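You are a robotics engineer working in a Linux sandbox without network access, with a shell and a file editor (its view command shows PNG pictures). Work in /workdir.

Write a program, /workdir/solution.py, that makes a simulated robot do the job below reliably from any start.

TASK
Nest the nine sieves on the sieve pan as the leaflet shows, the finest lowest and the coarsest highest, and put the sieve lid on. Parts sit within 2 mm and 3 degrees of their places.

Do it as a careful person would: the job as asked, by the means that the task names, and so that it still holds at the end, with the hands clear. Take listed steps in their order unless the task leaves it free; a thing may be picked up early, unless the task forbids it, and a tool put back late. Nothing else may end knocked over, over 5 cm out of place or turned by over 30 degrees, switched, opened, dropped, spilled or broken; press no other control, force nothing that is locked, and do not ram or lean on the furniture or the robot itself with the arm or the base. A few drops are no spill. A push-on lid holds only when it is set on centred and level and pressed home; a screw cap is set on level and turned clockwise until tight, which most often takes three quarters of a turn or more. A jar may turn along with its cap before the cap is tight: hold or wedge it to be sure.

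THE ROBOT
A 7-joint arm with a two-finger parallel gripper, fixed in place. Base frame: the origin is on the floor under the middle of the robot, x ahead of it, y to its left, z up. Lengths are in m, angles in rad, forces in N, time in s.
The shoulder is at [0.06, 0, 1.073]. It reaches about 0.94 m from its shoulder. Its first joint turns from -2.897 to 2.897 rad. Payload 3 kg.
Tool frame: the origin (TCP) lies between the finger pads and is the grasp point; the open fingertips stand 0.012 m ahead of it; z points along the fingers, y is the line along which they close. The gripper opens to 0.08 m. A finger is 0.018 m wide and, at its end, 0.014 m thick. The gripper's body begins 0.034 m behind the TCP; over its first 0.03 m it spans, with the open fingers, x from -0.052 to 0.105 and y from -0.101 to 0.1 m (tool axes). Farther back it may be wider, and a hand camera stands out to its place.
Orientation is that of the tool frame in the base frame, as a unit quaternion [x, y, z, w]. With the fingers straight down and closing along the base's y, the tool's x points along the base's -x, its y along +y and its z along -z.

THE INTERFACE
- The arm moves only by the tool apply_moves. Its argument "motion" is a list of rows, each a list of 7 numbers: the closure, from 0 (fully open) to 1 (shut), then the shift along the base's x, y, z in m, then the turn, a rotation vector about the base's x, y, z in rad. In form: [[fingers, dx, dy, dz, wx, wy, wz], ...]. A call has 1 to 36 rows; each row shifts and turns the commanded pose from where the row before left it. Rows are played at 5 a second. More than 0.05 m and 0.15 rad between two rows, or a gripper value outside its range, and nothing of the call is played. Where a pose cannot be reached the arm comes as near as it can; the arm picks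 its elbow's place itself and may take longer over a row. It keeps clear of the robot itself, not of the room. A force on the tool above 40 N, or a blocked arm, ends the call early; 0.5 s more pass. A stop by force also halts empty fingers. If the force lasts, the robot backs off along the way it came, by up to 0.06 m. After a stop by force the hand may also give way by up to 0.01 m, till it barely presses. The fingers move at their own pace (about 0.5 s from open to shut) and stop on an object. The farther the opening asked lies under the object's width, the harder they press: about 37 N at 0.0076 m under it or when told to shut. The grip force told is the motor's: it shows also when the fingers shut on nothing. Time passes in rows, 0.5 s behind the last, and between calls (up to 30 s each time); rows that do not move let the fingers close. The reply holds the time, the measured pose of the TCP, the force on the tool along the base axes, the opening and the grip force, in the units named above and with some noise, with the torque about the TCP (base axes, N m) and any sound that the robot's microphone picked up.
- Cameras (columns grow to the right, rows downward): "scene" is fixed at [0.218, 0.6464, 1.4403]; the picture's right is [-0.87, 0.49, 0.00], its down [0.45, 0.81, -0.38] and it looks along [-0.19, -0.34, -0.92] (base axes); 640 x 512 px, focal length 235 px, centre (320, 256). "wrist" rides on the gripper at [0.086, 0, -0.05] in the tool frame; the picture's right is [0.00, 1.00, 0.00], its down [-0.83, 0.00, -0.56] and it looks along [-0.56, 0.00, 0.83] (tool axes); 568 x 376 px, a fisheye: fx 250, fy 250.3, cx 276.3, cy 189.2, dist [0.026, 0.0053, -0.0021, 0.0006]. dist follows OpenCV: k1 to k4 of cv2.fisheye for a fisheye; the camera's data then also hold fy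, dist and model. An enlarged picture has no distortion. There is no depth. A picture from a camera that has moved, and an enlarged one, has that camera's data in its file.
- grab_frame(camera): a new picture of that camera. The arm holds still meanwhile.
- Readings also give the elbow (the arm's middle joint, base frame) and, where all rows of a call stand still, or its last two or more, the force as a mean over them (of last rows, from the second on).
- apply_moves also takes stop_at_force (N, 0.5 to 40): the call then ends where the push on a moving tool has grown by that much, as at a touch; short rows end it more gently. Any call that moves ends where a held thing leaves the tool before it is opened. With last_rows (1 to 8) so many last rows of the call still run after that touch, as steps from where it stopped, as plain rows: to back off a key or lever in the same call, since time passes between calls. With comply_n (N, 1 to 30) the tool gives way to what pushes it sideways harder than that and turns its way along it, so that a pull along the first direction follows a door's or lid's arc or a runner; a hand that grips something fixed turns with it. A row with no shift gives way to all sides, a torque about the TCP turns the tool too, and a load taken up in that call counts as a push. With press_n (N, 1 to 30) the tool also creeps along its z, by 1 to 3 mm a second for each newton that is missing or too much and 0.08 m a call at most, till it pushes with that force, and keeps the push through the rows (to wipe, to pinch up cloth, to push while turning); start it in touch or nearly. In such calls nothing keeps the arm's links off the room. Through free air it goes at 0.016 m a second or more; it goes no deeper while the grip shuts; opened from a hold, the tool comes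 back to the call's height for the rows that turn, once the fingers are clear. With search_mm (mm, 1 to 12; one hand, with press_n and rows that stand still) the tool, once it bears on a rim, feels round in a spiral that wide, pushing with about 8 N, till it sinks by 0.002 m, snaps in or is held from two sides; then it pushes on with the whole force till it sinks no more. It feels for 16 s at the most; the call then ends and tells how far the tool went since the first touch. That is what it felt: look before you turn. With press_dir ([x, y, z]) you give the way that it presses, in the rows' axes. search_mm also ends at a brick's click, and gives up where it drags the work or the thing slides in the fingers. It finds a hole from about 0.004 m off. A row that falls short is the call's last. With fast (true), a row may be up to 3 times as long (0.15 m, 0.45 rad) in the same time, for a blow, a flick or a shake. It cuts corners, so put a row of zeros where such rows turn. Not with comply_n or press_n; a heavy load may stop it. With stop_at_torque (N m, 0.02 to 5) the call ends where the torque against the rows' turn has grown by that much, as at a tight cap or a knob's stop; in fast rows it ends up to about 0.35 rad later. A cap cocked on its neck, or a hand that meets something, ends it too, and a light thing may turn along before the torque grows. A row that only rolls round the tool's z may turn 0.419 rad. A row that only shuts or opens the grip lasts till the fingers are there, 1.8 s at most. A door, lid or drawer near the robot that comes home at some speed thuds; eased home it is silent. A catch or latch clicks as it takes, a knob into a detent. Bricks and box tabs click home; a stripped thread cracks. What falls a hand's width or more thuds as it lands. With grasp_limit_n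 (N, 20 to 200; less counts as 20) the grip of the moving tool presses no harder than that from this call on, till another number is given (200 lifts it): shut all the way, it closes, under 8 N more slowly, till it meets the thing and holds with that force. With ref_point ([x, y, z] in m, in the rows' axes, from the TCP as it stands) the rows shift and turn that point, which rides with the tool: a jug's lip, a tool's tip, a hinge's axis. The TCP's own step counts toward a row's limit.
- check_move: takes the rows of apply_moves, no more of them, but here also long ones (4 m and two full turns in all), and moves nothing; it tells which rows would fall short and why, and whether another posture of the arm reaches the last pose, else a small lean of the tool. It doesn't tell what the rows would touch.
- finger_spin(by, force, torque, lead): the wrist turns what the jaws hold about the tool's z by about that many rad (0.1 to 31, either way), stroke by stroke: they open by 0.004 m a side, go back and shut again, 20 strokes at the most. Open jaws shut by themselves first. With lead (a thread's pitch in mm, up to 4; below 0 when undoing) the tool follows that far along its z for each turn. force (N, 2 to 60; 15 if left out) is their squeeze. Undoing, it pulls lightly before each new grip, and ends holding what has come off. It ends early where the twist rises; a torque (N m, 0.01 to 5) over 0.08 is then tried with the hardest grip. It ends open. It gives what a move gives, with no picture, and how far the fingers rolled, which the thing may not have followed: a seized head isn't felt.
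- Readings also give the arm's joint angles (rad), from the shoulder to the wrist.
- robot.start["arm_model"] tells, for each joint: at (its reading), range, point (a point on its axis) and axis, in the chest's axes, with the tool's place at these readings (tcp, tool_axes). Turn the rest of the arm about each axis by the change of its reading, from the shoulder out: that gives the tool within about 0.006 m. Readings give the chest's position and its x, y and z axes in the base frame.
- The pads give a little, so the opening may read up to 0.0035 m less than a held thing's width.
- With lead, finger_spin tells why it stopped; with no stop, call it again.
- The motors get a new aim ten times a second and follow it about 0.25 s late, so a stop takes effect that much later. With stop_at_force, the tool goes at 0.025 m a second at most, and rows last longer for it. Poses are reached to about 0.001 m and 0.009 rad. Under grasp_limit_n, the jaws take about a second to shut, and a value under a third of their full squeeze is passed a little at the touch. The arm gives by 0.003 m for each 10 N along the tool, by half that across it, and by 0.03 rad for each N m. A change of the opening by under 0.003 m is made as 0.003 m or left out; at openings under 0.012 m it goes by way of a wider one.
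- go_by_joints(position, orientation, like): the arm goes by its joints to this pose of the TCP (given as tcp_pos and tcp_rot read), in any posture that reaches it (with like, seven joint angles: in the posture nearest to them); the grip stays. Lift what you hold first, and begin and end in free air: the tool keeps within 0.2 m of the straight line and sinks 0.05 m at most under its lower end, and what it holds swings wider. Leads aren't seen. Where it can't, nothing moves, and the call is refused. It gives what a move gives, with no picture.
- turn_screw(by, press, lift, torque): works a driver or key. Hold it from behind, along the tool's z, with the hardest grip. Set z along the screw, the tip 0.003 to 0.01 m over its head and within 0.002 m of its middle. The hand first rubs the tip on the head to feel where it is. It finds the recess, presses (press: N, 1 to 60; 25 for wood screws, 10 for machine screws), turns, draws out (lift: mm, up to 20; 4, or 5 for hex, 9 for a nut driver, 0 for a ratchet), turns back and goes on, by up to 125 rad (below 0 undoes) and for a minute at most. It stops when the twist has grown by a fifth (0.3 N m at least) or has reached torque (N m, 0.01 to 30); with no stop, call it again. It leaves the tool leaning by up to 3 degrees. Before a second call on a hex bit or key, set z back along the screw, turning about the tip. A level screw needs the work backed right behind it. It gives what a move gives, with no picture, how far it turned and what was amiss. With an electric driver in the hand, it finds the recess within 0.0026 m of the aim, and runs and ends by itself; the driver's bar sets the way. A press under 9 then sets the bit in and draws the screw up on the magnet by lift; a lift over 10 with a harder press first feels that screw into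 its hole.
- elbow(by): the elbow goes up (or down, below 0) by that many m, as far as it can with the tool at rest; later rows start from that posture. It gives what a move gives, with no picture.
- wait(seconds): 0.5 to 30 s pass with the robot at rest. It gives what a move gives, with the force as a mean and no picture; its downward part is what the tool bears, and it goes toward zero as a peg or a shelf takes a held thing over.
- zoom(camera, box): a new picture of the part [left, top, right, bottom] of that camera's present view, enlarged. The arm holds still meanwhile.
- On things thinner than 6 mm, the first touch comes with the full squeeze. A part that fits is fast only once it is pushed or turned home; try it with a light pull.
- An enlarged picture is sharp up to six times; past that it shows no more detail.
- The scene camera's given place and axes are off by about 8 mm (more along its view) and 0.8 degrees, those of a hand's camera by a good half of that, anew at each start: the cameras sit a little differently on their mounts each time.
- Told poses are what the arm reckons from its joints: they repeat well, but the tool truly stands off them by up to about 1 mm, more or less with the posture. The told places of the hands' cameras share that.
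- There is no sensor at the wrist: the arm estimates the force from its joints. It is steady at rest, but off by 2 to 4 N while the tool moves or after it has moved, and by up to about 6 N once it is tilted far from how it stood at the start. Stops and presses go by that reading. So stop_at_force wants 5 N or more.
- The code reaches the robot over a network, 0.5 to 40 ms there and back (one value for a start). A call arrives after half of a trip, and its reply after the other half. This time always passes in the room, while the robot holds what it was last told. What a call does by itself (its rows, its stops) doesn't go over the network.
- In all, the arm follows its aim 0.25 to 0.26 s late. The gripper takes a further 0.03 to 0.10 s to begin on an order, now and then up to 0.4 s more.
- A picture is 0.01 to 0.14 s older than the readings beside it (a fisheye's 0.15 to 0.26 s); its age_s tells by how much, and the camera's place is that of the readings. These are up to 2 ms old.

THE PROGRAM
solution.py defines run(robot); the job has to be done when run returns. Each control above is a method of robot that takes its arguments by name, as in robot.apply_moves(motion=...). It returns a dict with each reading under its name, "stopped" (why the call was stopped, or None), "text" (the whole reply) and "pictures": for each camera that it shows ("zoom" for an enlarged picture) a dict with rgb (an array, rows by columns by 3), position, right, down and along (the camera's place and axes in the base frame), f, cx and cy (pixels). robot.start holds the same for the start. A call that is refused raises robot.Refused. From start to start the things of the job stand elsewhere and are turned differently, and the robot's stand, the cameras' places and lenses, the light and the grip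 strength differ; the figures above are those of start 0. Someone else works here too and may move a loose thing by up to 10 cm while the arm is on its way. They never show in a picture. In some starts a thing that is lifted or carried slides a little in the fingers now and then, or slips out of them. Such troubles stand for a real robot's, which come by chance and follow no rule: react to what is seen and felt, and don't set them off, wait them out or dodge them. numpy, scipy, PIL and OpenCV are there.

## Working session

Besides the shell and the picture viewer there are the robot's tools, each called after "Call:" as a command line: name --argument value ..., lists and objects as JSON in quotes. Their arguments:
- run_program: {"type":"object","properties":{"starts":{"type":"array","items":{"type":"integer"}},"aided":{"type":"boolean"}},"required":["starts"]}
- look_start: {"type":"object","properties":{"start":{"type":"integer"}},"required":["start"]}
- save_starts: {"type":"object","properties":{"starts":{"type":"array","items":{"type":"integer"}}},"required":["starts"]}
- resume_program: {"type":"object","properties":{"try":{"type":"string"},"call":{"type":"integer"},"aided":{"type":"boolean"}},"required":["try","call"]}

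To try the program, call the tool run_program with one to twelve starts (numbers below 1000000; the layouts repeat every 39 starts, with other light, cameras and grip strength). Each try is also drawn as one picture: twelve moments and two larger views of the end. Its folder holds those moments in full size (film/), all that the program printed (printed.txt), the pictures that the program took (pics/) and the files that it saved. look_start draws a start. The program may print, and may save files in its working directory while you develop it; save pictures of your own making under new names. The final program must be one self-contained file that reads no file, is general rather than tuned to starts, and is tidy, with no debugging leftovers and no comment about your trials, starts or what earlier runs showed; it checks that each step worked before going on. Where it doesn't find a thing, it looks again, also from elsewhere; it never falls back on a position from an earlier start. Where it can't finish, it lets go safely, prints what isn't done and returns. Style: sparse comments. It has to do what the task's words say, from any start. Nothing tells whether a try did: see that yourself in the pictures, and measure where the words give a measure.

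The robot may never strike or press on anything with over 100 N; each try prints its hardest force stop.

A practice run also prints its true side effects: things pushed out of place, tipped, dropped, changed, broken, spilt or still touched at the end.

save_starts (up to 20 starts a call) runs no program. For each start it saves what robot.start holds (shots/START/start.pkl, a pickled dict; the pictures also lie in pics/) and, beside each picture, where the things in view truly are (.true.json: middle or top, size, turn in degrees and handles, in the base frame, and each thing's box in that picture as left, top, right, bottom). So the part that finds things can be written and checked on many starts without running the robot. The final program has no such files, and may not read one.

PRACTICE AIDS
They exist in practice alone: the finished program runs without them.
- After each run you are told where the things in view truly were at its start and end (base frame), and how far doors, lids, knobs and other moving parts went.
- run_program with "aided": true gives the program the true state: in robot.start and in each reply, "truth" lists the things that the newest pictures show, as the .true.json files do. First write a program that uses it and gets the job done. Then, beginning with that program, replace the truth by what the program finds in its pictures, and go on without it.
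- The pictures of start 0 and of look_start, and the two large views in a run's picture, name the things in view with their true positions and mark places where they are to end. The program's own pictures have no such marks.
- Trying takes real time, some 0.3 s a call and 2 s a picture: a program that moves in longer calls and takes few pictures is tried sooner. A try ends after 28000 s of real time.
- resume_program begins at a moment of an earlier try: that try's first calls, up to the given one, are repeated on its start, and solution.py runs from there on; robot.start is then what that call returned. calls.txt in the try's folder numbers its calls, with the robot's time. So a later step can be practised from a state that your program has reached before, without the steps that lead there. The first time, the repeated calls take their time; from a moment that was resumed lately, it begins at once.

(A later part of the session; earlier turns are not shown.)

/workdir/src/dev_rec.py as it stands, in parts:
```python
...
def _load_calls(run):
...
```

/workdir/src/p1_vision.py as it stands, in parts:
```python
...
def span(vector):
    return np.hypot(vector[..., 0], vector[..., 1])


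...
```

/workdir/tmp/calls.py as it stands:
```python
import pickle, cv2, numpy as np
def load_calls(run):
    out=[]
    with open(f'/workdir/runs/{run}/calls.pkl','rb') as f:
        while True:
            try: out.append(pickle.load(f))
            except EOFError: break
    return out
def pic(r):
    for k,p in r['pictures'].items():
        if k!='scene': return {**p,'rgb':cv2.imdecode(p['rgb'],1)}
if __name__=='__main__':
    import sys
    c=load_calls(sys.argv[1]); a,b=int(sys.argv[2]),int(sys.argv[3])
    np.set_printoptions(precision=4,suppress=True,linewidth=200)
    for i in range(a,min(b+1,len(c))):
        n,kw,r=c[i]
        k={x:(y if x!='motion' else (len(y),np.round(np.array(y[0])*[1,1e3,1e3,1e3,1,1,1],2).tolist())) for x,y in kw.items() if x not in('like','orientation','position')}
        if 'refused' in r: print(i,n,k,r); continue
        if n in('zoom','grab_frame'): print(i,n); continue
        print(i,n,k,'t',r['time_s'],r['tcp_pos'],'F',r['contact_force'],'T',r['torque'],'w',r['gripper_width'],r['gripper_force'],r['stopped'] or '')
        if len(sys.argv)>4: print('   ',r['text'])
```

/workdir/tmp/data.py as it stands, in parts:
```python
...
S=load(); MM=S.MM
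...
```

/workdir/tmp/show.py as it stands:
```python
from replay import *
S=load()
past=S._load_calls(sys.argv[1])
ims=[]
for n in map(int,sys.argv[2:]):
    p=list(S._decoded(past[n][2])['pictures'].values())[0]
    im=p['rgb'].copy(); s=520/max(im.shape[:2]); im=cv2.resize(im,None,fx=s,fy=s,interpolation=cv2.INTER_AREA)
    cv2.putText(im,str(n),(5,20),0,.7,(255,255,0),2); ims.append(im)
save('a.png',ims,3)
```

```bash
cd /workdir/tmp; python calls.py 028_start59 308 322 | cut -c1-230; python show.py 028_start59 311 314 319 321; python - <<'E'
from data import *
C=S._load_calls('028_start59')
for i in (314,315,316,317,318,321):
    r=C[i][2]; print(i,r.get('stopped'),[(t['name'],t['centre'],t['tilt']) for t in r.get('truth') or [] if 'tilt' in t and S.span(np.array(t['centre'])-[.54,.02,0])<0.16])
E
```

```text
308 wait {'seconds': 0.5} t 285.9 [0.7341, 0.0122, 0.8401] F [-1.0, 1.0, -2.7] T [-0.24, -0.11, 0.07] w 0.0034 33.9 
309 zoom
310 go_by_joints {} t 287.3 [0.7348, 0.0124, 0.8763] F [-0.7, 1.7, -1.8] T [-0.08, -0.06, 0.04] w 0.0034 33.7 
311 go_by_joints {} t 289.9 [0.5343, -0.0155, 0.8774] F [1.3, 0.9, -2.7] T [-0.1, 0.09, 0.04] w 0.0034 34.1 
312 go_by_joints {} t 292.4 [0.5348, -0.0162, 0.817] F [-0.4, -0.1, -1.1] T [-0.03, 0.01, 0.25] w 0.0034 33.8 
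313 wait {'seconds': 0.5} t 293.4 [0.5348, -0.0161, 0.8171] F [-0.4, -0.1, -1.1] T [-0.03, 0.0, 0.23] w 0.0034 33.9 
314 zoom
315 apply_moves {'motion': (1, [1.0, -0.18, 0.25, -10.16, -0.0, 0.0, -0.0])} t 294.3 [0.5344, -0.0157, 0.8064] F [-0.1, -0.3, -1.5] T [-0.05, -0.19, 0.24] w 0.0034 34.2 
316 apply_moves {'motion': (9, [1.0, 0.02, -0.02, -3.72, -0.0, 0.0, -0.0]), 'stop_at_force': 9} t 296.8 [0.535, -0.0157, 0.779] F [0.5, 0.7, -0.2] T [-0.15, 0.13, 0.1] w 0.0027 33.5 stopped in row 9: the force on the tool changed 
317 apply_moves {'motion': (3, [1.0, 0.0, 0.0, 16.67, 0.0, 0.0, 0.0])} t 298.0 [0.5337, -0.0154, 0.8287] F [0.1, 2.3, -0.7] T [-0.36, 0.02, -0.03] w 0.0027 34.1 
318 go_by_joints {} t 301.6 [0.5745, 0.0243, 0.817] F [-0.8, 1.8, -2.0] T [-0.32, 0.06, 0.07] w 0.0027 34.2 
319 wait {'seconds': 0.5} t 302.6 [0.5748, 0.024, 0.8167] F [0.3, 1.6, -1.1] T [-0.31, 0.14, 0.04] w 0.0027 34.0 
320 zoom
321 zoom
322 apply_moves {'motion': (3, [1.0, 0.0, 0.0, 16.67, 0.0, 0.0, 0.0])} t 306.5 [0.5747, 0.024, 0.8672] F [-0.2, 1.0, -1.0] T [-0.15, -0.1, -0.09] w 0.0027 33.8 
314 None [('pink sieve', [0.543, 0.022, 0.806], 0), ('yellow sieve', [0.663, -0.009, 0.756], 0), ('red sieve', [0.503, -0.098, 0.756], 0)]
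315 None [('pink sieve', [0.543, 0.023, 0.796], 0), ('yellow sieve', [0.663, -0.009, 0.756], 0), ('red sieve', [0.503, -0.098, 0.756], 0)]
316 stopped in row 9: the force on the tool changed by as much as was asked; the commanded pose now lies on the row's line, as far along as the tool got [('pink sieve', [0.544, 0.023, 0.757], 1), ('yellow sieve', [0.663, -0.009, 0.756], 0), ('red sieve', [0.503, -0.098, 0.756], 0)]
317 None [('pink sieve', [0.543, 0.023, 0.807], 1), ('yellow sieve', [0.663, -0.009, 0.756], 0), ('red sieve', [0.503, -0.098, 0.756], 0)]
318 None [('pink sieve', [0.584, 0.062, 0.795], 1), ('yellow sieve', [0.663, -0.009, 0.756], 0), ('red sieve', [0.503, -0.098, 0.756], 0)]
321 None [('pink sieve', [0.584, 0.062, 0.795], 1), ('yellow sieve', [0.663, -0.009, 0.756], 0), ('red sieve', [0.503, -0.098, 0.756], 0)]Traceback (most recent call last):
  File "/workdir/tmp/show.py", line 6, in <module>
    p=list(S._decoded(past[n][2])['pictures'].values())[0]
      ~~~~~~~~~~~~~~~~~~~~~~~~~~~~~~~~~~~~~~~~~~~~~~~~~^^^
IndexError: list index out of range
```

```bash
cd /workdir; cat build.sh exp.sh; wc -l src/*; ls runs | tail -20
```

```text
#!/bin/bash
cd /workdir
if [ "$1" = final ]; then cat src/p1_vision.py src/p1b_sight.py src/p2_arm.py src/p3_room.py src/p4_job.py | grep -v '#DBG' > solution.py
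else cat src/p1_vision.py src/p1b_sight.py src/p2_arm.py src/p3_room.py src/p4_job.py src/dev_rec.py > solution.py; fi
python -m py_compile solution.py && wc -l solution.py
#!/bin/bash
cd /workdir; cat src/p1_vision.py src/p1b_sight.py src/p2_arm.py src/p3_room.py src/p4_job.py src/dev_rec.py src/dev_exp_base.py $1 > solution.py; python -m py_compile solution.py
   32 src/dev_exp_base.py
  116 src/dev_rec.py
  414 src/p1_vision.py
  275 src/p1b_sight.py
  166 src/p2_arm.py
  101 src/p3_room.py
  755 src/p4_job.py
 1859 total
026_start24
026_start37
026_start42
026_start49
026_start56
026_start60
026_start66
026_start73
027_start32
027_start35
027_start41
027_start47
027_start53
027_start68
028_start32
028_start35
028_start41
028_start44
028_start59
028_start71
```

```bash
cd /workdir; cat src/p4_job.py
```

```text
def grasp_poses(part, grasps):
    """Tool places and axes for rows of (yaw, side, tilt).

    A sieve is pinched by its wall, an upturned one is taken across its skirt, and the lid by its knob.
    """
    yaw, side, tilt = grasps.T
    offsets = np.zeros((len(grasps), 3))
    if part.kind == "sieve":
        offsets += 39.2 * MM * side[:, None] * heading(yaw + np.pi / 2) - GRIP_DEPTH * UP
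    elif part.kind == "upturned":
        offsets[:, 2] = 12 * MM * np.cos(tilt) + 9 * MM * abs(np.sin(tilt)) - (SKIRT - 1 * MM)
    else:
        offsets[:, 2] = KNOB_HEIGHT - 2 * MM
    return part.top + offsets @ part.axes.T, part.axes @ np.array([tool_axes(yaw, tilt) for yaw, _, tilt in grasps])


def all_grasps(part, tilts=(0.0,)):
    sides = (-1, 1) if part.kind == "sieve" else (1,)
    return np.array([(yaw, side, tilt) for yaw in YAWS for side in sides for tilt in tilts])


def carried(part, positions, axes, top, spin):
    """Where tool poses that hold the part go when it is spun and set level at `top`."""
    turn = turned(spin * UP) @ part.axes.T
    return top + (positions - part.top) @ turn.T, turn @ axes


def limited(vector, length):
    return vector * min(1.0, length / max(np.linalg.norm(vector), 1e-9))


def half_turns(angle):
    """A sieve has a label on both sides, so half a turn makes no difference."""
    return wrap(2 * angle) / 2


class Job:
    def __init__(self, robot):
        self.arm = Arm(robot)
        self.camera = Camera(self.arm)
        self.room = Room(self.arm)
        self.middle, self.area = None, None
        self.hold, self.origin = None, None
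        self.sightings, self.leans, self.setbacks = [], [], []
        self.calibrated, self.in_doubt, self.interrupted, self.shaken = False, True, False, False

    # Moving

    @property
    def held(self):
        if self.hold is None:
            return None
        part, position, axes = self.hold
        turn = self.arm.axes @ axes.T
        return part.moved(turn, self.arm.position - turn @ position)

    def note_hold(self, part):
        self.hold = part, self.arm.position, self.arm.axes

    def go(self, position, axes):
        arm, held = self.arm, self.held
        joints, reached = arm.postures(position, axes)
        if not reached[0]:
            raise Trouble("a pose is out of reach")
        load = None if held is None else (held.hull() - arm.position) @ arm.axes
        for posture in self.room.route(joints[0], load):
            arm.swing(posture)

    def room_at(self, positions, axes, opening, columns, finger_columns=None, above=UP):
        """The clearance of tool poses, and of those just above them; below zero where they are out of reach."""
        joints, reached = self.arm.postures(np.r_[positions, positions + HOVER * above], np.r_[axes, axes])
        gaps = np.full(len(joints), -1.0)
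        gaps[reached] = self.room.clearance(joints[reached], opening, columns, finger_columns)
        return gaps.reshape(2, -1).min(0)

    def room_for(self, part, positions, axes, columns=None):
        """The clearance of tool poses that hold the part."""
        columns = self.room.columns(but=part.name) if columns is None else columns
        rim = [part.top - 4 * MM * UP] if part.kind == "sieve" else []
        beside = [column for column in columns if span(column - part.top) > RADIUS]
        return self.room_at(positions, axes, OPENING[part.kind], columns + rim, beside, part.axes[:, 2])

    def room_to_set(self, part, positions, axes, top, spin):
        return self.room_for(part.level_at(top), *carried(part, positions, axes, top, spin))

    def can_set(self, part, position, axes, top):
        return any(self.room_to_set(part, position[None], axes[None], top, spin)[0] >= TIGHT for spin in QUARTERS)

    # Finding things

    def find_work(self):
        """The middle of the place where the parts stand."""
        arm, rims = self.arm, np.zeros((0, 3))
        arm.glide([*arm.position[:2], self.overview], step=0.04)
        views = [View(picture) for picture in arm.robot.start["pictures"].values()]
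        for turn in (0, -1, 1, -2, 2, None):
            for view in views:
                rims = np.r_[rims, find_rims([view], arm.shoulder, 0.96, [self.room.bench + HEIGHT["sieve"]], 0.62)]
            rims = rims[span(rims - arm.shoulder) > 0.25]
            near = span(rims[:, None] - rims) < 0.4
            if len(rims) and near.sum(1).max() >= 6:
                group = rims[near[near.sum(1).argmax()]]
                return (group.mean(0) + (group.min(0) + group.max(0)) / 2) / 2
            if turn is not None:
                self.go(arm.shoulder * [1, 1, 0] + 0.4 * heading(0.8 * turn) + self.overview * UP, tool_axes(0.8 * turn))
                views = [self.camera.take()]
        raise Trouble("the sieves are nowhere to be seen")

    @property
    def overview(self):
        return self.room.bench + 0.46

    def survey(self):
        """Looks over the bench from three places and notes the stack, the loose parts and everything tall."""
        room = self.room
        spread = SPREADS[max(self.setbacks.count(len(room.stack)) - 1, 0) % len(SPREADS)]
        names = ORDER[len(room.stack):] if len(room.stack) > 1 else ORDER
        triples, rims, tops = [], [], []
        for station in STATIONS:
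            triples.append(self.views_from(station, spread))
            if "pan" not in names:
                self.find_stack(triples[-1])
            for top in room.stack[-1:]:
                tops.append(self.picture(np.r_[top.hull(0.02), top.hull(0.02) + PITCH * UP]))
            heights = [room.bench + HEIGHT[kind] for kind in ("sieve", "lid")]
            for point in find_rims(triples[-1], self.middle, 0.6, heights, 0.3)[:16]:
                if "pan" in names or span(point - room.stack[0].top) > RADIUS:
                    rims.append((self.picture(Part("pan", point).hull(0.025)), point))
        sightings = [(view, part) for view, point in rims if (part := recognise(view, point, room.bench))]
        if not self.calibrated:
            self.calibrate_roughly(sightings)
        self.sightings = name_sightings(sightings, names)
        room.loose = merge_sightings(self.sightings, room.bench)
        log("survey", len(sightings), "bench %.1f" % (room.bench / MM), "mount", self.camera.mount / MM, "missing", [n for n in names if n not in room.loose], "labels", sum(p.label is not None for p in room.loose.values()))  #DBG
        for name in names:
            if name not in ("pan", *room.loose) and room.stack:
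                self.find_fallen(name, rims, tops, [views[0] for views in triples])
        if "pan" in room.loose:
            room.stack.clear()
        room.set_fixtures(np.vstack([tall_points(views, self.middle, room.bench) for views in triples]))
        if self.area is None:
            if len(room.loose) < 8:
                raise Trouble("too few of the parts are to be seen")
            self.area = Delaunay([part.top[:2] for part in room.loose.values()])
        self.in_doubt = False

    def views_from(self, station, spread):
        """Three pictures from one height, at the station and a little to two sides of it."""
        arm, (back, aside, turn, tilt) = self.arm, station
        outwards, distance = bearing(self.middle - arm.shoulder), span(self.middle - arm.shoulder)
        place = arm.shoulder + np.clip(distance - back, 0.36, 0.58) * heading(outwards)
        place = (place + spread * aside * heading(outwards + np.pi / 2)) * [1, 1, 0] + self.overview * UP
        yaw, views = outwards + turn / spread, []
        self.go(place, tool_axes(yaw, tilt))
        for step in (heading(yaw + np.pi / 2), heading(yaw + np.pi), np.zeros(3)):
            arm.glide(place + 0.05 * step, tool_axes(yaw, tilt), 0.04)
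            views.insert(0, self.picture())
        return views

    def calibrate_roughly(self, sightings):
        """Corrects the camera's mount and the bench's height till the sightings agree with each other."""
        room = self.room
        for _ in range(2):
            rays = [(part.top - view.place) @ view.axes for view, part in sightings]
            named = name_sightings(sightings, ORDER)
            if len(named) >= 10:
                room.bench = calibrate(self.camera.mount, named, room.bench, 0.03)
            for (view, part), ray in zip(sightings, rays):
                part.top = at_height(view, view.place + view.axes @ ray, room.bench + HEIGHT[part.kind])
                align(view, part, 2 * MM)

    def find_fallen(self, name, rims, tops, views):
        """Looks for a part that lies askew or upturned on the bench, on a sieve or on the stack, or on its side."""
        room, height = self.room, HEIGHT[kind_of(name)]
        stack_top = room.stack[-1].top
        floors = [room.bench, room.bench + HEIGHT["sieve"] - SKIRT / 2, stack_top[2] - SKIRT / 2]
        band, score = find_band(views, name, self.middle, floors) if name in BANDS else (None, 0.0)
        guesses = []
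        if score > 0.05:
            guesses = [(view, band) for view in [*tops, *dict(rims)] if view.shows(view.project(band.hull())).mean() > 0.8]
            with suppress(Trouble):
                guesses.append((self.picture(band.hull(0.025)), band))
        guesses += [(view, Part(name, [*stack_top[:2], floors[2] + height])) for view in tops]
        rims = [(view, point) for view, point in rims if span(self.area.points - point[:2]).min() < 0.15]
        guesses += [(view, Part(name, at_height(view, point, floor + height))) for floor in floors[:2] for view, point in rims]
        on_side = score > 0.2 and band.on_side
        part = band if on_side else find_askew(guesses, [*room.stack, *room.loose.values()], room.bench)
        if part:
            room.loose[name] = part
            log("  fallen", name, part.kind, part.middle / MM, part.axes[:, 2], true_of(part))  #DBG

    def find_stack(self, views):
        """Follows the stack if the views show that it has been moved."""
        top = self.room.stack[-1]
        for point in sorted(find_rims(views, top.top, 0.16, [top.top[2]], 0.3)[:5], key=lambda point: span(point - top.top)):
            found = top.level_at(point)
            support = fit_level(self.picture(found.hull(0.02)), found, 7 * MM, 1 * MM)
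            log("  find stack sup %.2f" % support, (found.top - top.top) / MM)  #DBG
            if support > 0.7 and abs(found.top[2] - top.top[2]) < 5 * MM:
                return self.room.move_stack((found.top - top.top) * [1, 1, 0])

    def find(self, name):
        if name not in self.room.loose:
            raise Trouble(f"{title(name)} is not to be seen")
        return self.room.loose[name]

    def picture(self, points=None):
        view = self.camera.take(points)
        view.covers = view.covers + (self.held.covers() if self.hold else [])
        return view

    def measure(self, part):
        """Finds a loose part's pose anew in a close picture from where the arm stands."""
        reach = 7 * MM
        view = self.picture(part.hull(reach + 4 * MM))
        found, support = refind(view, part, reach, self.room.bench, 0.5 * MM if self.calibrated else 3 * MM)
        label, quality = read_label(view, found)
        log("  measure", part.name, found.kind, "sup %.2f" % support, "moved", (found.top - part.top) / MM, "lean", np.degrees(found.lean), "label", label is not None and "%.1f q %.2f" % (np.degrees(label), quality), dev_truth(found, label))  #DBG
        if support < 0.5:
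            raise Trouble(f"{title(part.name)} is not where it was")
        part.kind, part.top, part.lean = found.kind, found.top, found.lean * (span(found.lean) > 0.03)
        if label is not None and (part.label is None or quality > 0.15):
            part.label = label
        return view, found

    def look(self, part, bearings):
        return self.measure(part) if self.face(part, bearings) else None

    def face(self, part, bearings):
        """Goes to a clear pose that faces the part's side at one of the bearings, if there is any."""
        options = [(b + np.pi + off, abs(off), back, rise) for b in bearings for off in np.radians(np.arange(-40, 41, 10))
                   for back in (0.03, 0.08, 0.13) for rise in (0.07, 0.12, 0.2, 0.3)]
        yaw, off, back, rise = np.transpose(options)
        positions = part.top - back[:, None] * heading(yaw) + rise[:, None] * UP
        axes = np.array([tool_axes(y) for y in yaw])
        joints, good = self.arm.postures(positions, axes)
        good[good] = self.room.clearance(joints[good], FULL_OPENING, self.room.columns()) > 2 * TIGHT
        if not good.any():
            return False
        ahead = back + self.camera.offset[0]
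        facing = (ahead * np.cos(off + 0.35) - RADIUS) / np.hypot(ahead - RADIUS, rise + 0.06)
        best = np.argmax(np.minimum(facing, 0.45) - 0.5 * back - 0.02 * abs(joints - self.arm.joints).max(1) - 9 * ~good)
        self.go(positions[best], axes[best])
        return True

    def lacks_label(self, part):
        return part.kind == "sieve" and part.label is None and self.room.stack[0].label is not None

    def find_label(self, part, start=None):
        start = bearing(self.arm.shoulder - part.top) if start is None else start
        for turn in (0, 90, 45, 135) if part.kind == "sieve" else (0, 90, 270, 180, 45, 135, 225, 315):
            if part.label is None and part.kind != "upturned":
                self.look(part, start + np.radians([turn, turn + 180] if part.kind == "sieve" else [turn]))

    def feel_bench(self, pan):
        """The bench's height, by a light touch on the pan's floor."""
        arm, axes = self.arm, self.axes_over(pan)
        floor = pan.top - (HEIGHT["pan"] - TOUCH_HEIGHT) * UP
        self.go(floor + (HOVER + 10 * MM) * UP, axes)
        self.measure(pan)
        floor[:2] = pan.top[:2]
        arm.set_fingers(0.0)
        arm.glide(floor + 12 * MM * UP, axes, 5 * MM, stop_at_force=9)
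        heights = [np.inf]
        while len(heights) < 5 and arm.glide(floor - 12 * MM * UP, axes, 1 * MM, stop_at_force=6):
            arm.settle()
            heights.append(arm.position[2])
            log("  touch %.1f" % (heights[-1] / MM), arm.reading["contact_force"])  #DBG
            if abs(heights[-1] - heights[-2]) < 1 * MM and heights[-1] < floor[2] + 11 * MM:
                arm.glide(floor + (HOVER + 10 * MM) * UP, axes)
                arm.set_fingers(FULL_OPENING)
                return np.mean(heights[-2:]) - TOUCH_HEIGHT
            arm.glide(arm.position + 5 * MM * UP, axes)
        raise Trouble("the pan's floor is not where it seemed")

    def axes_over(self, part):
        """The roomiest way for the tool to stand over the middle of the part."""
        yaws = yaw_of(self.arm.axes) + np.radians(sorted(range(-180, 180, 15), key=abs))
        axes = np.array([tool_axes(yaw) for yaw in yaws])
        gaps = self.room_for(part, np.tile(part.top, (len(axes), 1)), axes)
        if gaps.max() < TIGHT / 2:
            raise Trouble(f"there is no room over {title(part.name)}")
< truncated lines 285-474 >
... def put_down(self, spot):
        self.carry(spot, QUARTERS, HOVER)
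        self.check_hold()
        self.set_down(spot)

    def set_down(self, spot):
        self.lower(*carried(self.held, self.arm.position, self.arm.axes, spot, 0.0))
        self.measure(self.release())

    def lay_on_side(self, part):
        """Takes an upturned sieve and lays it on its side, if there is room to take it that way."""
        arm, grasps = self.arm, all_grasps(part, TURN_TILTS[:1])
        gaps = self.room_for(part, *grasp_poses(part, grasps))
        log("  lay on side: gap %.0f" % (gaps.max() / MM))  #DBG
        if gaps.max() < TIGHT:
            return False
        if self.pick(part, grasps[gaps.argmax()]):
            axes = np.array([tool_axes(yaw, TURN_TILTS[1]) for yaw in YAWS])
            offsets = axes @ arm.axes.T @ (self.held.middle - arm.position)
            spots = [spot * [1, 1, 0] + (self.room.bench + RADIUS) * UP for spot, _ in self.free_spots(part)]
            gaps = np.array([self.room_for(part.level_at(spot), spot - offsets, axes) for spot in spots])
            merit = np.minimum(gaps, TIGHT) + 0.1 * MM * np.cos(YAWS - bearing(arm.shoulder - np.array(spots))[:, None])
            spot, way = np.unravel_index(merit.argmax(), merit.shape)
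            log("  gap there %.0f" % (gaps[spot, way] / MM), spots[spot], np.degrees(YAWS[way]))  #DBG
            if gaps[spot, way] < TIGHT / 2:
                raise Trouble(f"there is no room to turn {title(part.name)}")
            self.go(spots[spot] - offsets[way] + HOVER * UP, axes[way])
            self.lower(spots[spot] - offsets[way], axes[way])
            self.release(-axes[way, :, 2])
        return True

    def push_over(self, part):
        """Tips a sieve that lies on its side, towards its foot if there is room for that."""
        arm, room = self.arm, self.room
        to_foot = bearing(part.axes[:, 2]) + np.pi * (part.kind == "sieve")
        ways, yaws = (x.ravel() for x in np.meshgrid(to_foot + QUARTERS[::2], to_foot + QUARTERS))
        axes, over = np.array([tool_axes(yaw) for yaw in yaws]), part.middle * [1, 1, 0] + (room.bench + 2 * RADIUS) * UP
        starts, ends = over - 46 * MM * heading(ways), over + 20 * MM * heading(ways)
        others = room.columns(but=part.name)
        gaps = np.minimum(self.room_at(starts, axes, 0.0, others), self.room_at(ends, axes, 0.0, others))
        landing = room.gap(ends + 37 * MM * heading(ways) - 1.5 * RADIUS * UP, others, 2 * RADIUS)
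        best = np.argmax(np.minimum(gaps, 2 * TIGHT) + 0.2 * np.minimum(landing, RADIUS) + 2 * MM * (ways == to_foot))
        log("  push over: gap %.0f landing %.0f" % (gaps[best] / MM, landing[best] / MM), np.degrees(ways[best] - to_foot), dev_truth(part, None))  #DBG
        if gaps[best] < TIGHT / 2:
            raise Trouble(f"there is no room to right {title(part.name)}")
        self.go(starts[best] + HOVER * UP, axes[best])
        arm.set_fingers(0.0)
        for place in (starts[best], ends[best]):
            if arm.glide(place, axes[best], 4 * MM, stop_at_force=8):
                raise Trouble(f"the fingers met something at {title(part.name)}")
        arm.glide(arm.position + HOVER * UP)
        arm.set_fingers(FULL_OPENING)

    def measure_stack(self, view, covers, reach):
        """Finds the stack anew by its top part, which the covers partly hide."""
        stack = self.room.stack
        found = stack[-1].but()
        support = fit_level(view, found, reach, 0.3 * MM if found.kind == "pan" else 1 * MM, covers)
        shift = found.top - stack[-1].top
        log("  stack sup %.2f" % support, shift / MM, dev_truth(found, None))  #DBG
        if support < 0.45:
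            raise Trouble("the stack is not where it was")
        self.room.move_stack(shift)

    def centre(self):
        """Brings the held part level and true over the stack, and returns the tool's pose that seats it."""
        arm, below = self.arm, self.room.stack[-1]
        for attempt in range(6):
            view = self.check_hold(below)
            held = self.held
            self.measure_stack(view, held.covers(), 1.5 * MM if attempt else 5 * MM)
            spin = min(wrap(self.spins(held)), key=abs)
            miss = self.seat(held) - held.top
            log("  miss", miss / MM, "lean", np.degrees(held.lean), "spin %.1f" % np.degrees(spin))  #DBG
            position, axes = carried(held, arm.position, arm.axes, self.seat(held), spin)
            if attempt and span(miss) < 0.9 * MM and span(held.lean) < 0.015 and abs(spin) < 0.025:
                return position, axes
            arm.glide(position + (SKIRT + 4 * MM) * UP, axes, 0.01)
        raise Trouble(f"{title(held.name)} cannot be brought over the stack")

    def nest(self):
        arm = self.arm
        self.carry(self.seat(self.held), self.spins(self.held), SKIRT + 28 * MM)
        for _ in range(3):
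            position, axes = self.centre()
            # The pause just short of the seat lets the last step make up for the arm's error so far.
            stopped = arm.glide(position + 2.5 * MM * UP, axes, 1 * MM, stop_at_force=9)
            log("  pause", (arm.position - position) / MM, bool(stopped), "bias", (self.seat(self.held) - self.room.stack[-1].top)[:2] / MM)  #DBG
            if not stopped:
                arm.glide(position - 2.5 * MM * (UP + arm.give()) / 2, axes, 1 * MM, stop_at_force=9)
            log("  lowered", (arm.position - position) / MM, bool(arm.reading["stopped"]), arm.reading["contact_force"], arm.reading["torque"])  #DBG
            if arm.position[2] < position[2] + 2.5 * MM:
                return self.release()
            arm.glide(position + (SKIRT + 4 * MM) * UP, None, 3 * MM)
        raise Trouble(f"{title(self.held.name)} does not go in")

    def press(self, part, force):
        """Presses the part home with a fingertip on either side of its rim."""
        arm, axes = self.arm, self.axes_over(part)
        touch = part.top + FINGERTIP * UP
        self.go(touch + 0.7 * HOVER * UP, axes)
        # Pressing against the arm's give keeps the stack from shearing; a part that hangs is eased to its low side.
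        way = arm.give() - (span(part.lean) > 0.01) * 0.28 * heading(bearing(part.axes[:, 2]))
        arm.opening = RIM_OPENING
        arm.glide(touch + 8 * MM * way, axes, 0.01)
        arm.glide(touch - 16 * MM * way, axes, 1 * MM, stop_at_force=force)
        log("  pressed", (arm.position - touch) / MM, bool(arm.reading["stopped"]), arm.reading["contact_force"], way)  #DBG
        arm.glide(arm.position + 16 * MM * way, axes, 4 * MM)
        arm.glide(touch + 0.7 * HOVER * UP, axes)
        arm.set_fingers(FULL_OPENING)

    def inspect(self, part):
        """Measures a part on the stack and returns how far it is from sitting home on the one below."""
        stack = self.room.stack
        view = self.picture(np.r_[part.hull(8 * MM), stack[-1].hull(6 * MM)])
        support = locate(view, part, 4 * MM, 0.35)
        if support < 0.5:
            raise Trouble(f"{title(part.name)} is not on the stack")
        if len(stack) > 1:
            self.measure_stack(view, part.covers(), 2 * MM)
        label, quality = read_label(view, part)
        if quality > 0.15:
            part.label = label
        offset = part.top - stack[-1].top - (HEIGHT[part.kind] - SKIRT) * UP
        log("  INSPECT sup %.2f" % support, "offset", offset / MM, "drift", (part.top - stack[0].top)[:2] / MM, "lean", np.degrees(part.lean), "turn %.1f q %.2f" % (np.degrees(min(abs(wrap(self.spins(part))))), quality), dev_truth(part, label))  #DBG
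        return offset

    def seat_home(self, part):
        """Checks the part that was set on the stack, presses it home if need be, and tells whether it sits right."""
        stack, part.label = self.room.stack, None
        for presses, force in enumerate([*PRESSES[part.kind], None]):
            offset = self.inspect(part)
            if not presses and self.lacks_label(part):
                self.find_label(part, stack[0].label)
                offset = self.inspect(part)
            twisted = part.label is not None and min(abs(wrap(self.spins(part)))) > np.radians(2.3)
            if twisted or span(part.lean) > 0.08 or offset[2] > 4.5 * MM or span(offset) > 4 * MM:
                return False
            slack = 1 + 0.3 * presses
            if offset[2] < 0.6 * MM * slack and span(part.lean) < 0.008 * slack and (presses or part.kind != "lid"):
                break
            if force is None:
                return False
            self.press(part, force)
        # The stack has gone along with whatever exceeds the play; the hidden pan's offset is only half trusted.
        offset[2] = 0
        self.room.move_stack(offset - limited(offset, PLAY) / (2 if len(stack) == 1 else 1))
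        stack.append(self.room.loose.pop(part.name).level_at(part.top))
        if part.kind == "sieve":
            self.leans.append(part.lean)
            if len(stack) > 4:
                self.sight_down_stack()
        return True

    def sight_down_stack(self):
        """Finds where the stack's foot is, so that the next part can make up for any drift of its top."""
        pan, lowest, *upper = self.room.stack
        found = lowest.level_at([*lowest.top[:2], upper[-1].top[2] - len(upper) * PITCH])
        covers = [disc for part in upper for disc in part.covers()]
        view = self.picture(found.hull(6 * MM))
        support = fit_level(view, found, 1.5 * MM, 0.01 * MM, covers)
        # Seated sieves are level, so the lean that they seem to have is the camera's.
        under_top = found.top + len(upper) * PITCH * turned([*np.median(self.leans, 0), 0.0])[:, 2]
        log("  SIGHT sup %.2f" % support, "rows", len(Outline(view, found, covers).rows), "chain", (upper[-1].top - lowest.top)[:2] / MM, "raw", (upper[-1].top - found.top)[:2] / MM, "drift", (upper[-1].top - under_top)[:2] / MM, "lean", np.median(self.leans, 0) * 1000, dev_drift(upper[-1], lowest))  #DBG
        shift = limited((under_top - lowest.top) * [1, 1, 0], PLAY)
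        if support > 0.7 and len(Outline(view, found, covers).rows) >= 20:
            pan.top, lowest.top = pan.top + shift, lowest.top + shift

    def add(self, name):
        """Takes the next part and nests it; a sieve that has fallen over is first set upright."""
        self.make_room()
        for _ in range(8):
            part = self.find(name)
            if part.on_side:
                self.push_over(part)
                self.survey()
                continue
            if self.lacks_label(part):
                self.find_label(part)
            if part.kind == "upturned":
                handled = self.lay_on_side(part)
            else:
                grasp = self.grasp_for_stack(part)
                handled = grasp is not None
                if handled and self.pick(part, grasp) and self.seat_home(self.nest()):
                    return
            if not (handled or self.shift(part)):
                raise Trouble(f"{title(name)} cannot be reached")
        raise Trouble(f"{title(name)} does not sit right")

    def on_stack(self):
        """The parts that lie on the stack without being seated there."""
        return [part for part in self.room.loose.values() if span(part.middle - self.room.stack[0].top) < RADIUS]

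    def check_stack(self):
        """Clears the stack of what has fallen on it, and tells whether its last sieve can stay as it sits."""
        room, top = self.room, self.room.stack[-1]
        for part in self.on_stack():
            if not part.on_side:
                self.shift(part)
        bearings = QUARTERS if room.stack[0].label is None else room.stack[0].label + QUARTERS[::2]
        if self.on_stack() or top.kind == "pan" or not self.face(top, bearings):
            return True
        with suppress(Trouble):
            self.measure_stack(self.picture(top.hull(10 * MM)), [], 7 * MM)
        room.loose[top.name] = room.stack.pop()
        return self.seat_home(top)

    def put_back(self):
        """Sets the held part on the bench, at the free spot nearest to where it came from."""
        arm, held = self.arm, self.held
        spots = [spot for spot, _ in self.free_spots(held) if self.can_set(held, arm.position, arm.axes, spot)]
        if not spots:
            raise Trouble(f"there is no free spot for {title(held.name)}")
        self.put_down(min(spots, key=lambda spot: span(spot - self.origin)))

    def back_off(self):
        """Gets clear of whatever the hand was at, and empties it."""
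        arm = self.arm
        if not arm.gripping:
            self.hold = None
            if arm.opening == 0:
                arm.set_fingers(OPENING["sieve"])
        arm.glide(arm.position + HOVER * UP)
        if self.hold:
            self.put_back()
        arm.set_fingers(FULL_OPENING)
        self.interrupted = False

    def let_go(self):
        """Leaves what is held on a free spot, or failing that on whatever is under it."""
        arm = self.arm
        with suppress(*MISHAPS):
            self.back_off()
        if arm.gripping:
            with suppress(*MISHAPS):
                arm.glide([*arm.position[:2], self.room.bench + 0.02], None, 5 * MM, stop_at_force=9)
                self.release()

    def step(self):
        room = self.room
        if self.interrupted:
            self.back_off()
        elif self.middle is None:
            self.middle = self.find_work()
        elif self.in_doubt:
            self.survey()
        elif not self.calibrated:
            self.calibrate()
        elif not room.stack:
            self.begin_stack()
        elif self.shaken:
            self.shaken = not self.check_stack()
        else:
            self.add(ORDER[len(room.stack)])
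            self.in_doubt = len(room.stack) + len(room.loose) < len(ORDER)

    def do(self):
        """Does the job and returns None, or else what stopped it."""
        arm, stack = self.arm, self.room.stack
        while len(stack) < len(ORDER):
            log("STEP", ORDER[len(stack)], "t", arm.reading["time_s"], "call", arm.robot.count)  #DBG
            try:
                self.step()
            except MISHAPS as trouble:
                log("TROUBLE", trouble, "call", arm.robot.count, "at", arm.position, "" if isinstance(trouble, Trouble) else __import__("traceback").format_exc())  #DBG
                self.setbacks.append(len(stack))
                self.interrupted = self.in_doubt = self.shaken = True
                if self.setbacks.count(len(stack)) > 6:
                    self.let_go()
                    return trouble
        arm.glide(arm.position + HOVER * UP)
        dev_verdict(self)  #DBG


def run(robot):
    robot = dev_wrap(robot)  #DBG
    job = Job(robot)
    trouble = job.do()
    if trouble:
        left = ", ".join(map(title, ORDER[max(len(job.room.stack), 1):]))
        print(f"Not done, as {trouble}. Still to go on the stack: {left}.")
```

```bash
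cd /workdir; sed -n 280,480p src/p4_job.py
```

```text
        yaws = yaw_of(self.arm.axes) + np.radians(sorted(range(-180, 180, 15), key=abs))
        axes = np.array([tool_axes(yaw) for yaw in yaws])
        gaps = self.room_for(part, np.tile(part.top, (len(axes), 1)), axes)
        if gaps.max() < TIGHT / 2:
            raise Trouble(f"there is no room over {title(part.name)}")
        return axes[np.minimum(gaps, 2 * TIGHT).argmax()]

    def calibrate(self):
        """Ties the camera to the fingers: feels the bench, and looks at one sieve from all round."""
        room = self.room
        bench = self.feel_bench(self.find("pan"))
        sieves = [part for part in room.loose.values() if part.kind == "sieve" and part.name != "black"]
        sieve = min(sieves, key=lambda part: abs(span(part.top - self.arm.shoulder) - 0.52) + span(part.top - self.middle) / 2)
        close = [self.look(sieve, [bearing(self.arm.shoulder - sieve.top) + turn]) for turn in (-2.0, 0.0, 2.0)]
        close = [(view, part) for view, part in filter(None, close) if fit([view], part, 3 * MM, 0.05) > 0.5]
        calibrate(self.camera.mount, self.sightings + close, bench, 0.3 * MM)
        for part in room.loose.values():
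            part.top[2] = bench + HEIGHT[part.kind]
        room.bench, self.calibrated = bench, True
        log("calibrated bench %.1f" % (bench / MM), "mount", self.camera.mount / MM)  #DBG

    def begin_stack(self):
        pan = self.find("pan")
        self.find_label(pan)
        self.look(pan, [bearing(self.arm.shoulder - pan.top) if pan.label is None else pan.label])
        self.room.stack.append(self.room.loose.pop("pan"))

    # Planning

    def seat(self, part):
        """Where the part's top belongs on the stack: the play in each joint is used to keep over the pan."""
        pan, below = self.room.stack[0], self.room.stack[-1]
        return below.top + (HEIGHT[part.kind] - SKIRT) * UP + limited((pan.top - below.top) * [1, 1, 0], PLAY)

    def spins(self, part):
        """The turns that put the part's labels in line with the pan's."""
        label = self.room.stack[0].label
        if label is None or part.label is None:
            return np.radians(np.arange(-180, 180, 30))
        return half_turns(label - part.label) + np.array([0, np.pi])

    def liking(self, part, positions):
        """A merit for grasps: a tipped part is taken by its high side, and a grasp that failed is not always retried."""
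        setbacks = self.setbacks.count(len(self.room.stack))
        chance = np.random.default_rng(len(self.setbacks)).normal(0, 2 * MM * max(setbacks - 1, 0), len(positions))
        return 0.5 * (positions[:, 2] - part.top[2]) + chance

    def grasp_for_stack(self, part):
        """The best upright grasp with which the part can go on the stack, or None."""
        grasps = all_grasps(part)
        positions, axes = grasp_poses(part, grasps)
        there = np.max([self.room_to_set(part, positions, axes, self.seat(part), spin) for spin in self.spins(part)], 0)
        gaps = np.minimum(self.room_for(part, positions, axes), there)
        merit = np.minimum(gaps, 20 * MM) + self.liking(part, positions)
        merit -= 0.5 * MM * abs(wrap(grasps[:, 0] - yaw_of(self.arm.axes)))
        if part.label is not None:
            towards = bearing(positions + axes @ self.camera.offset - part.top)
            merit -= 8 * MM * np.clip(abs(half_turns(towards - part.label)), 0.2, 1.0)
        best = np.argmax(np.where(gaps >= TIGHT, merit, -1))
        log("  plan", part.name, "options", (gaps >= TIGHT).sum(), "gap %.0f" % (gaps[best] / MM), np.degrees(grasps[best, 0]), grasps[best, 1])  #DBG
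        return grasps[best] if gaps[best] >= TIGHT else None

    def columns_at_turn(self, name):
        """What will stand about when it is that part's turn."""
        room, level = self.room, ORDER.index(name)
        top = room.stack[0].top + (level - 1) * PITCH * UP
        return [top, *[part.crown for other, part in room.loose.items() if ORDER.index(other) > level]]

    def ease_at_turn(self, part):
        """How many upright grasps will have ample room when it is the part's turn."""
        gaps = self.room_for(part, *grasp_poses(part, all_grasps(part)), self.columns_at_turn(part.name))
        return np.mean(gaps >= 2 * TIGHT)

    def free_spots(self, part):
        """Free places among the parts where this one would be easy to take, the best first."""
        room = self.room
        spots = self.middle * [1, 1, 0] + grid(0.5, 0.02) + (room.bench + HEIGHT[part.kind]) * UP
        spots = spots[self.area.find_simplex(spots[:, :2]) >= 0]
        gaps = room.gap(spots - (HEIGHT[part.kind] - 5 * MM) * UP, room.columns(but=part.name), 0.1) - RADIUS
        spots, gaps = spots[gaps > 10 * MM], gaps[gaps > 10 * MM]
        merit = np.minimum(gaps, 0.04) + 0.3 * np.minimum(span(spots - room.stack[0].top), 0.25)
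        merit -= 0.3 * np.maximum(abs(span(spots - self.arm.shoulder) - 0.52) - 0.1, 0) + 0.02 * span(spots - part.top)
        chosen = []
        for spot in spots[np.argsort(-merit)]:
            if len(chosen) < 10 and all(span(spot - other) > 0.05 for other in chosen):
                chosen.append(spot)
        ease = np.array([self.ease_at_turn(part.level_at(spot)) for spot in chosen])
        return [(chosen[i], ease[i]) for i in np.argsort(-np.minimum(ease, 0.6), kind="stable")]

    def shift(self, part, least_ease=0.0):
        """Moves a part that is hard to get at to a free spot, if that can be done."""
        grasps = all_grasps(part, np.radians([0, -10, 10, -20, 20, -28, 28, -32, 32, -36, 36]))
        positions, axes = grasp_poses(part, grasps)
        gaps = self.room_for(part, positions, axes)
        merit = np.minimum(gaps, 16 * MM) - 10 * MM * abs(grasps[:, 2]) + self.liking(part, positions)
        order = [i for i in np.argsort(-merit) if gaps[i] >= TIGHT / 2][:8]
        log("  shift", part.name, "gap %.0f" % (gaps[merit.argmax()] / MM), np.degrees(grasps[merit.argmax()]))  #DBG
        for spot, ease in self.free_spots(part) if order else []:
            for i in order if ease > least_ease else []:
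                if self.can_set(part, positions[i], axes[i], spot):
                    log("  to", spot, "ease %.2f" % ease)  #DBG
                    if self.pick(part, grasps[i]):
                        self.put_down(spot)
                    return True
        return False

    def make_room(self):
        """Moves away the parts that lie on others, that the stack would block or that are out of easy reach."""
        for name in ORDER[len(self.room.stack) + 1:]:
            part = self.room.loose.get(name)
            if part and not part.on_side and (self.room.raised(part) or self.ease_at_turn(part) < 0.03):
                self.shift(part, 0.1)

    # Handling

    def pick(self, part, grasp):
        """Takes the part, unless a close look shows that the grasp has to be planned anew or that it has slid."""
        arm, kind = self.arm, part.kind
        (position,), (axes,) = grasp_poses(part, grasp[None])
        self.go(position + HOVER * part.axes[:, 2], axes)
        self.measure(part)
        (position,), (axes,) = grasp_poses(part, grasp[None])
        if part.kind != kind or self.room_for(part, position[None], axes[None])[0] < TIGHT / 3:
            return False
        arm.opening, above = OPENING[part.kind], part.axes[:, 2]
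        arm.glide(position + 0.75 * HOVER * above, axes)
        if arm.glide(position, axes, 4 * MM, stop_at_force=9) and (arm.position - position) @ above > 2.5 * MM:
            raise Trouble(f"the fingers met something at {title(part.name)}")
        self.camera.take(part.hull(3 * MM))  #DBG
        arm.grip()
        log("  grip", arm.reading["gripper_width"], arm.reading["gripper_force"], "miss", (arm.position - position) / MM)  #DBG
        if kind == "sieve" and arm.reading["gripper_width"] > 5.5 * MM:
            arm.set_fingers(OPENING[kind])
            raise Trouble(f"the fingers caught more than the wall of {title(part.name)}")
        self.note_hold(self.room.loose.pop(part.name))
        self.origin = part.top
        arm.glide(arm.position + 10 * MM * above, axes, 4 * MM)
        arm.glide(position + HOVER * above, axes)
        taken = self.held
        self.check_hold()
        slid = np.linalg.norm(self.held.top - taken.top) > 5 * MM
        if slid and not self.room.raised(part):
            log("  SLID")  #DBG
            self.set_down(part.top)
            return False
        return True

    def check_hold(self, *others):
        """Finds how the part lies in the fingers, in a picture that shows the other parts too."""
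        for reach in (4 * MM, 18 * MM):
            part = self.held
            view = self.camera.take(np.vstack([part.hull(reach), *[other.hull(6 * MM) for other in others]]))
            support = locate(view, part, reach, 0.35)
            if support > 0.65:
                break
        label, quality = read_label(view, part)
        log("  held sup %.2f" % support, "in tool", (part.top - self.arm.position) @ self.arm.axes / MM, "lean", part.axes[:, 2] @ self.arm.axes[:, :2] * 57.3, "label change", label is not None and part.label is not None and "%.1f q %.2f" % (np.degrees(half_turns(label - part.label)), quality), dev_truth(part, label))  #DBG
        if support < 0.5:
            raise Trouble(f"{title(part.name)} does not lie in the fingers as it should")
        if label is not None and (part.label is None or quality > 0.12):
            part.label = label
        self.note_hold(part)
        return view

    def carry(self, top, spins, gap):
        """Carries the held part over that place, with the roomiest of the spins."""
        arm, held = self.arm, self.held
        poses = [carried(held, arm.position[None], arm.axes[None], top, spin) for spin in spins]
        positions, axes = (np.concatenate(x) for x in zip(*poses))
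        gaps = self.room_for(held.level_at(top), positions, axes)
        roll = abs(arm.postures(positions, axes)[0][:, 6] - arm.joints[6])
        best = np.argmax(np.minimum(gaps, 20 * MM) - 1 * MM * roll)
        if gaps[best] < TIGHT / 2:
            raise Trouble(f"there is no room to set {title(held.name)} down")
        self.go(positions[best] + gap * UP, axes[best])

    def release(self, away=UP):
        part, self.hold = self.held, None
        self.arm.set_fingers(OPENING[part.kind])
        self.room.loose[part.name] = part
        self.arm.glide(self.arm.position + HOVER * away)
        self.arm.set_fingers(FULL_OPENING)
        return part

    def lower(self, position, axes):
        """Lowers the held part till it rests on the bench, which it should do at that pose of the tool."""
        arm = self.arm
        arm.glide(position + 0.8 * HOVER * UP, axes)
        arm.glide(position + 6 * MM * UP, axes, 4 * MM, stop_at_force=9)
        if arm.position[2] > position[2] + 9 * MM:
            raise Trouble("the free spot is taken")
        arm.glide(position - 4 * MM * UP, axes, 1.5 * MM, stop_at_force=6)
        log("  put down", (arm.position - position) / MM, arm.reading["contact_force"])  #DBG

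    def put_down(self, spot):
        self.carry(spot, QUARTERS, HOVER)
        self.check_hold()
        self.set_down(spot)

    def set_down(self, spot):
        self.lower(*carried(self.held, self.arm.position, self.arm.axes, spot, 0.0))
```

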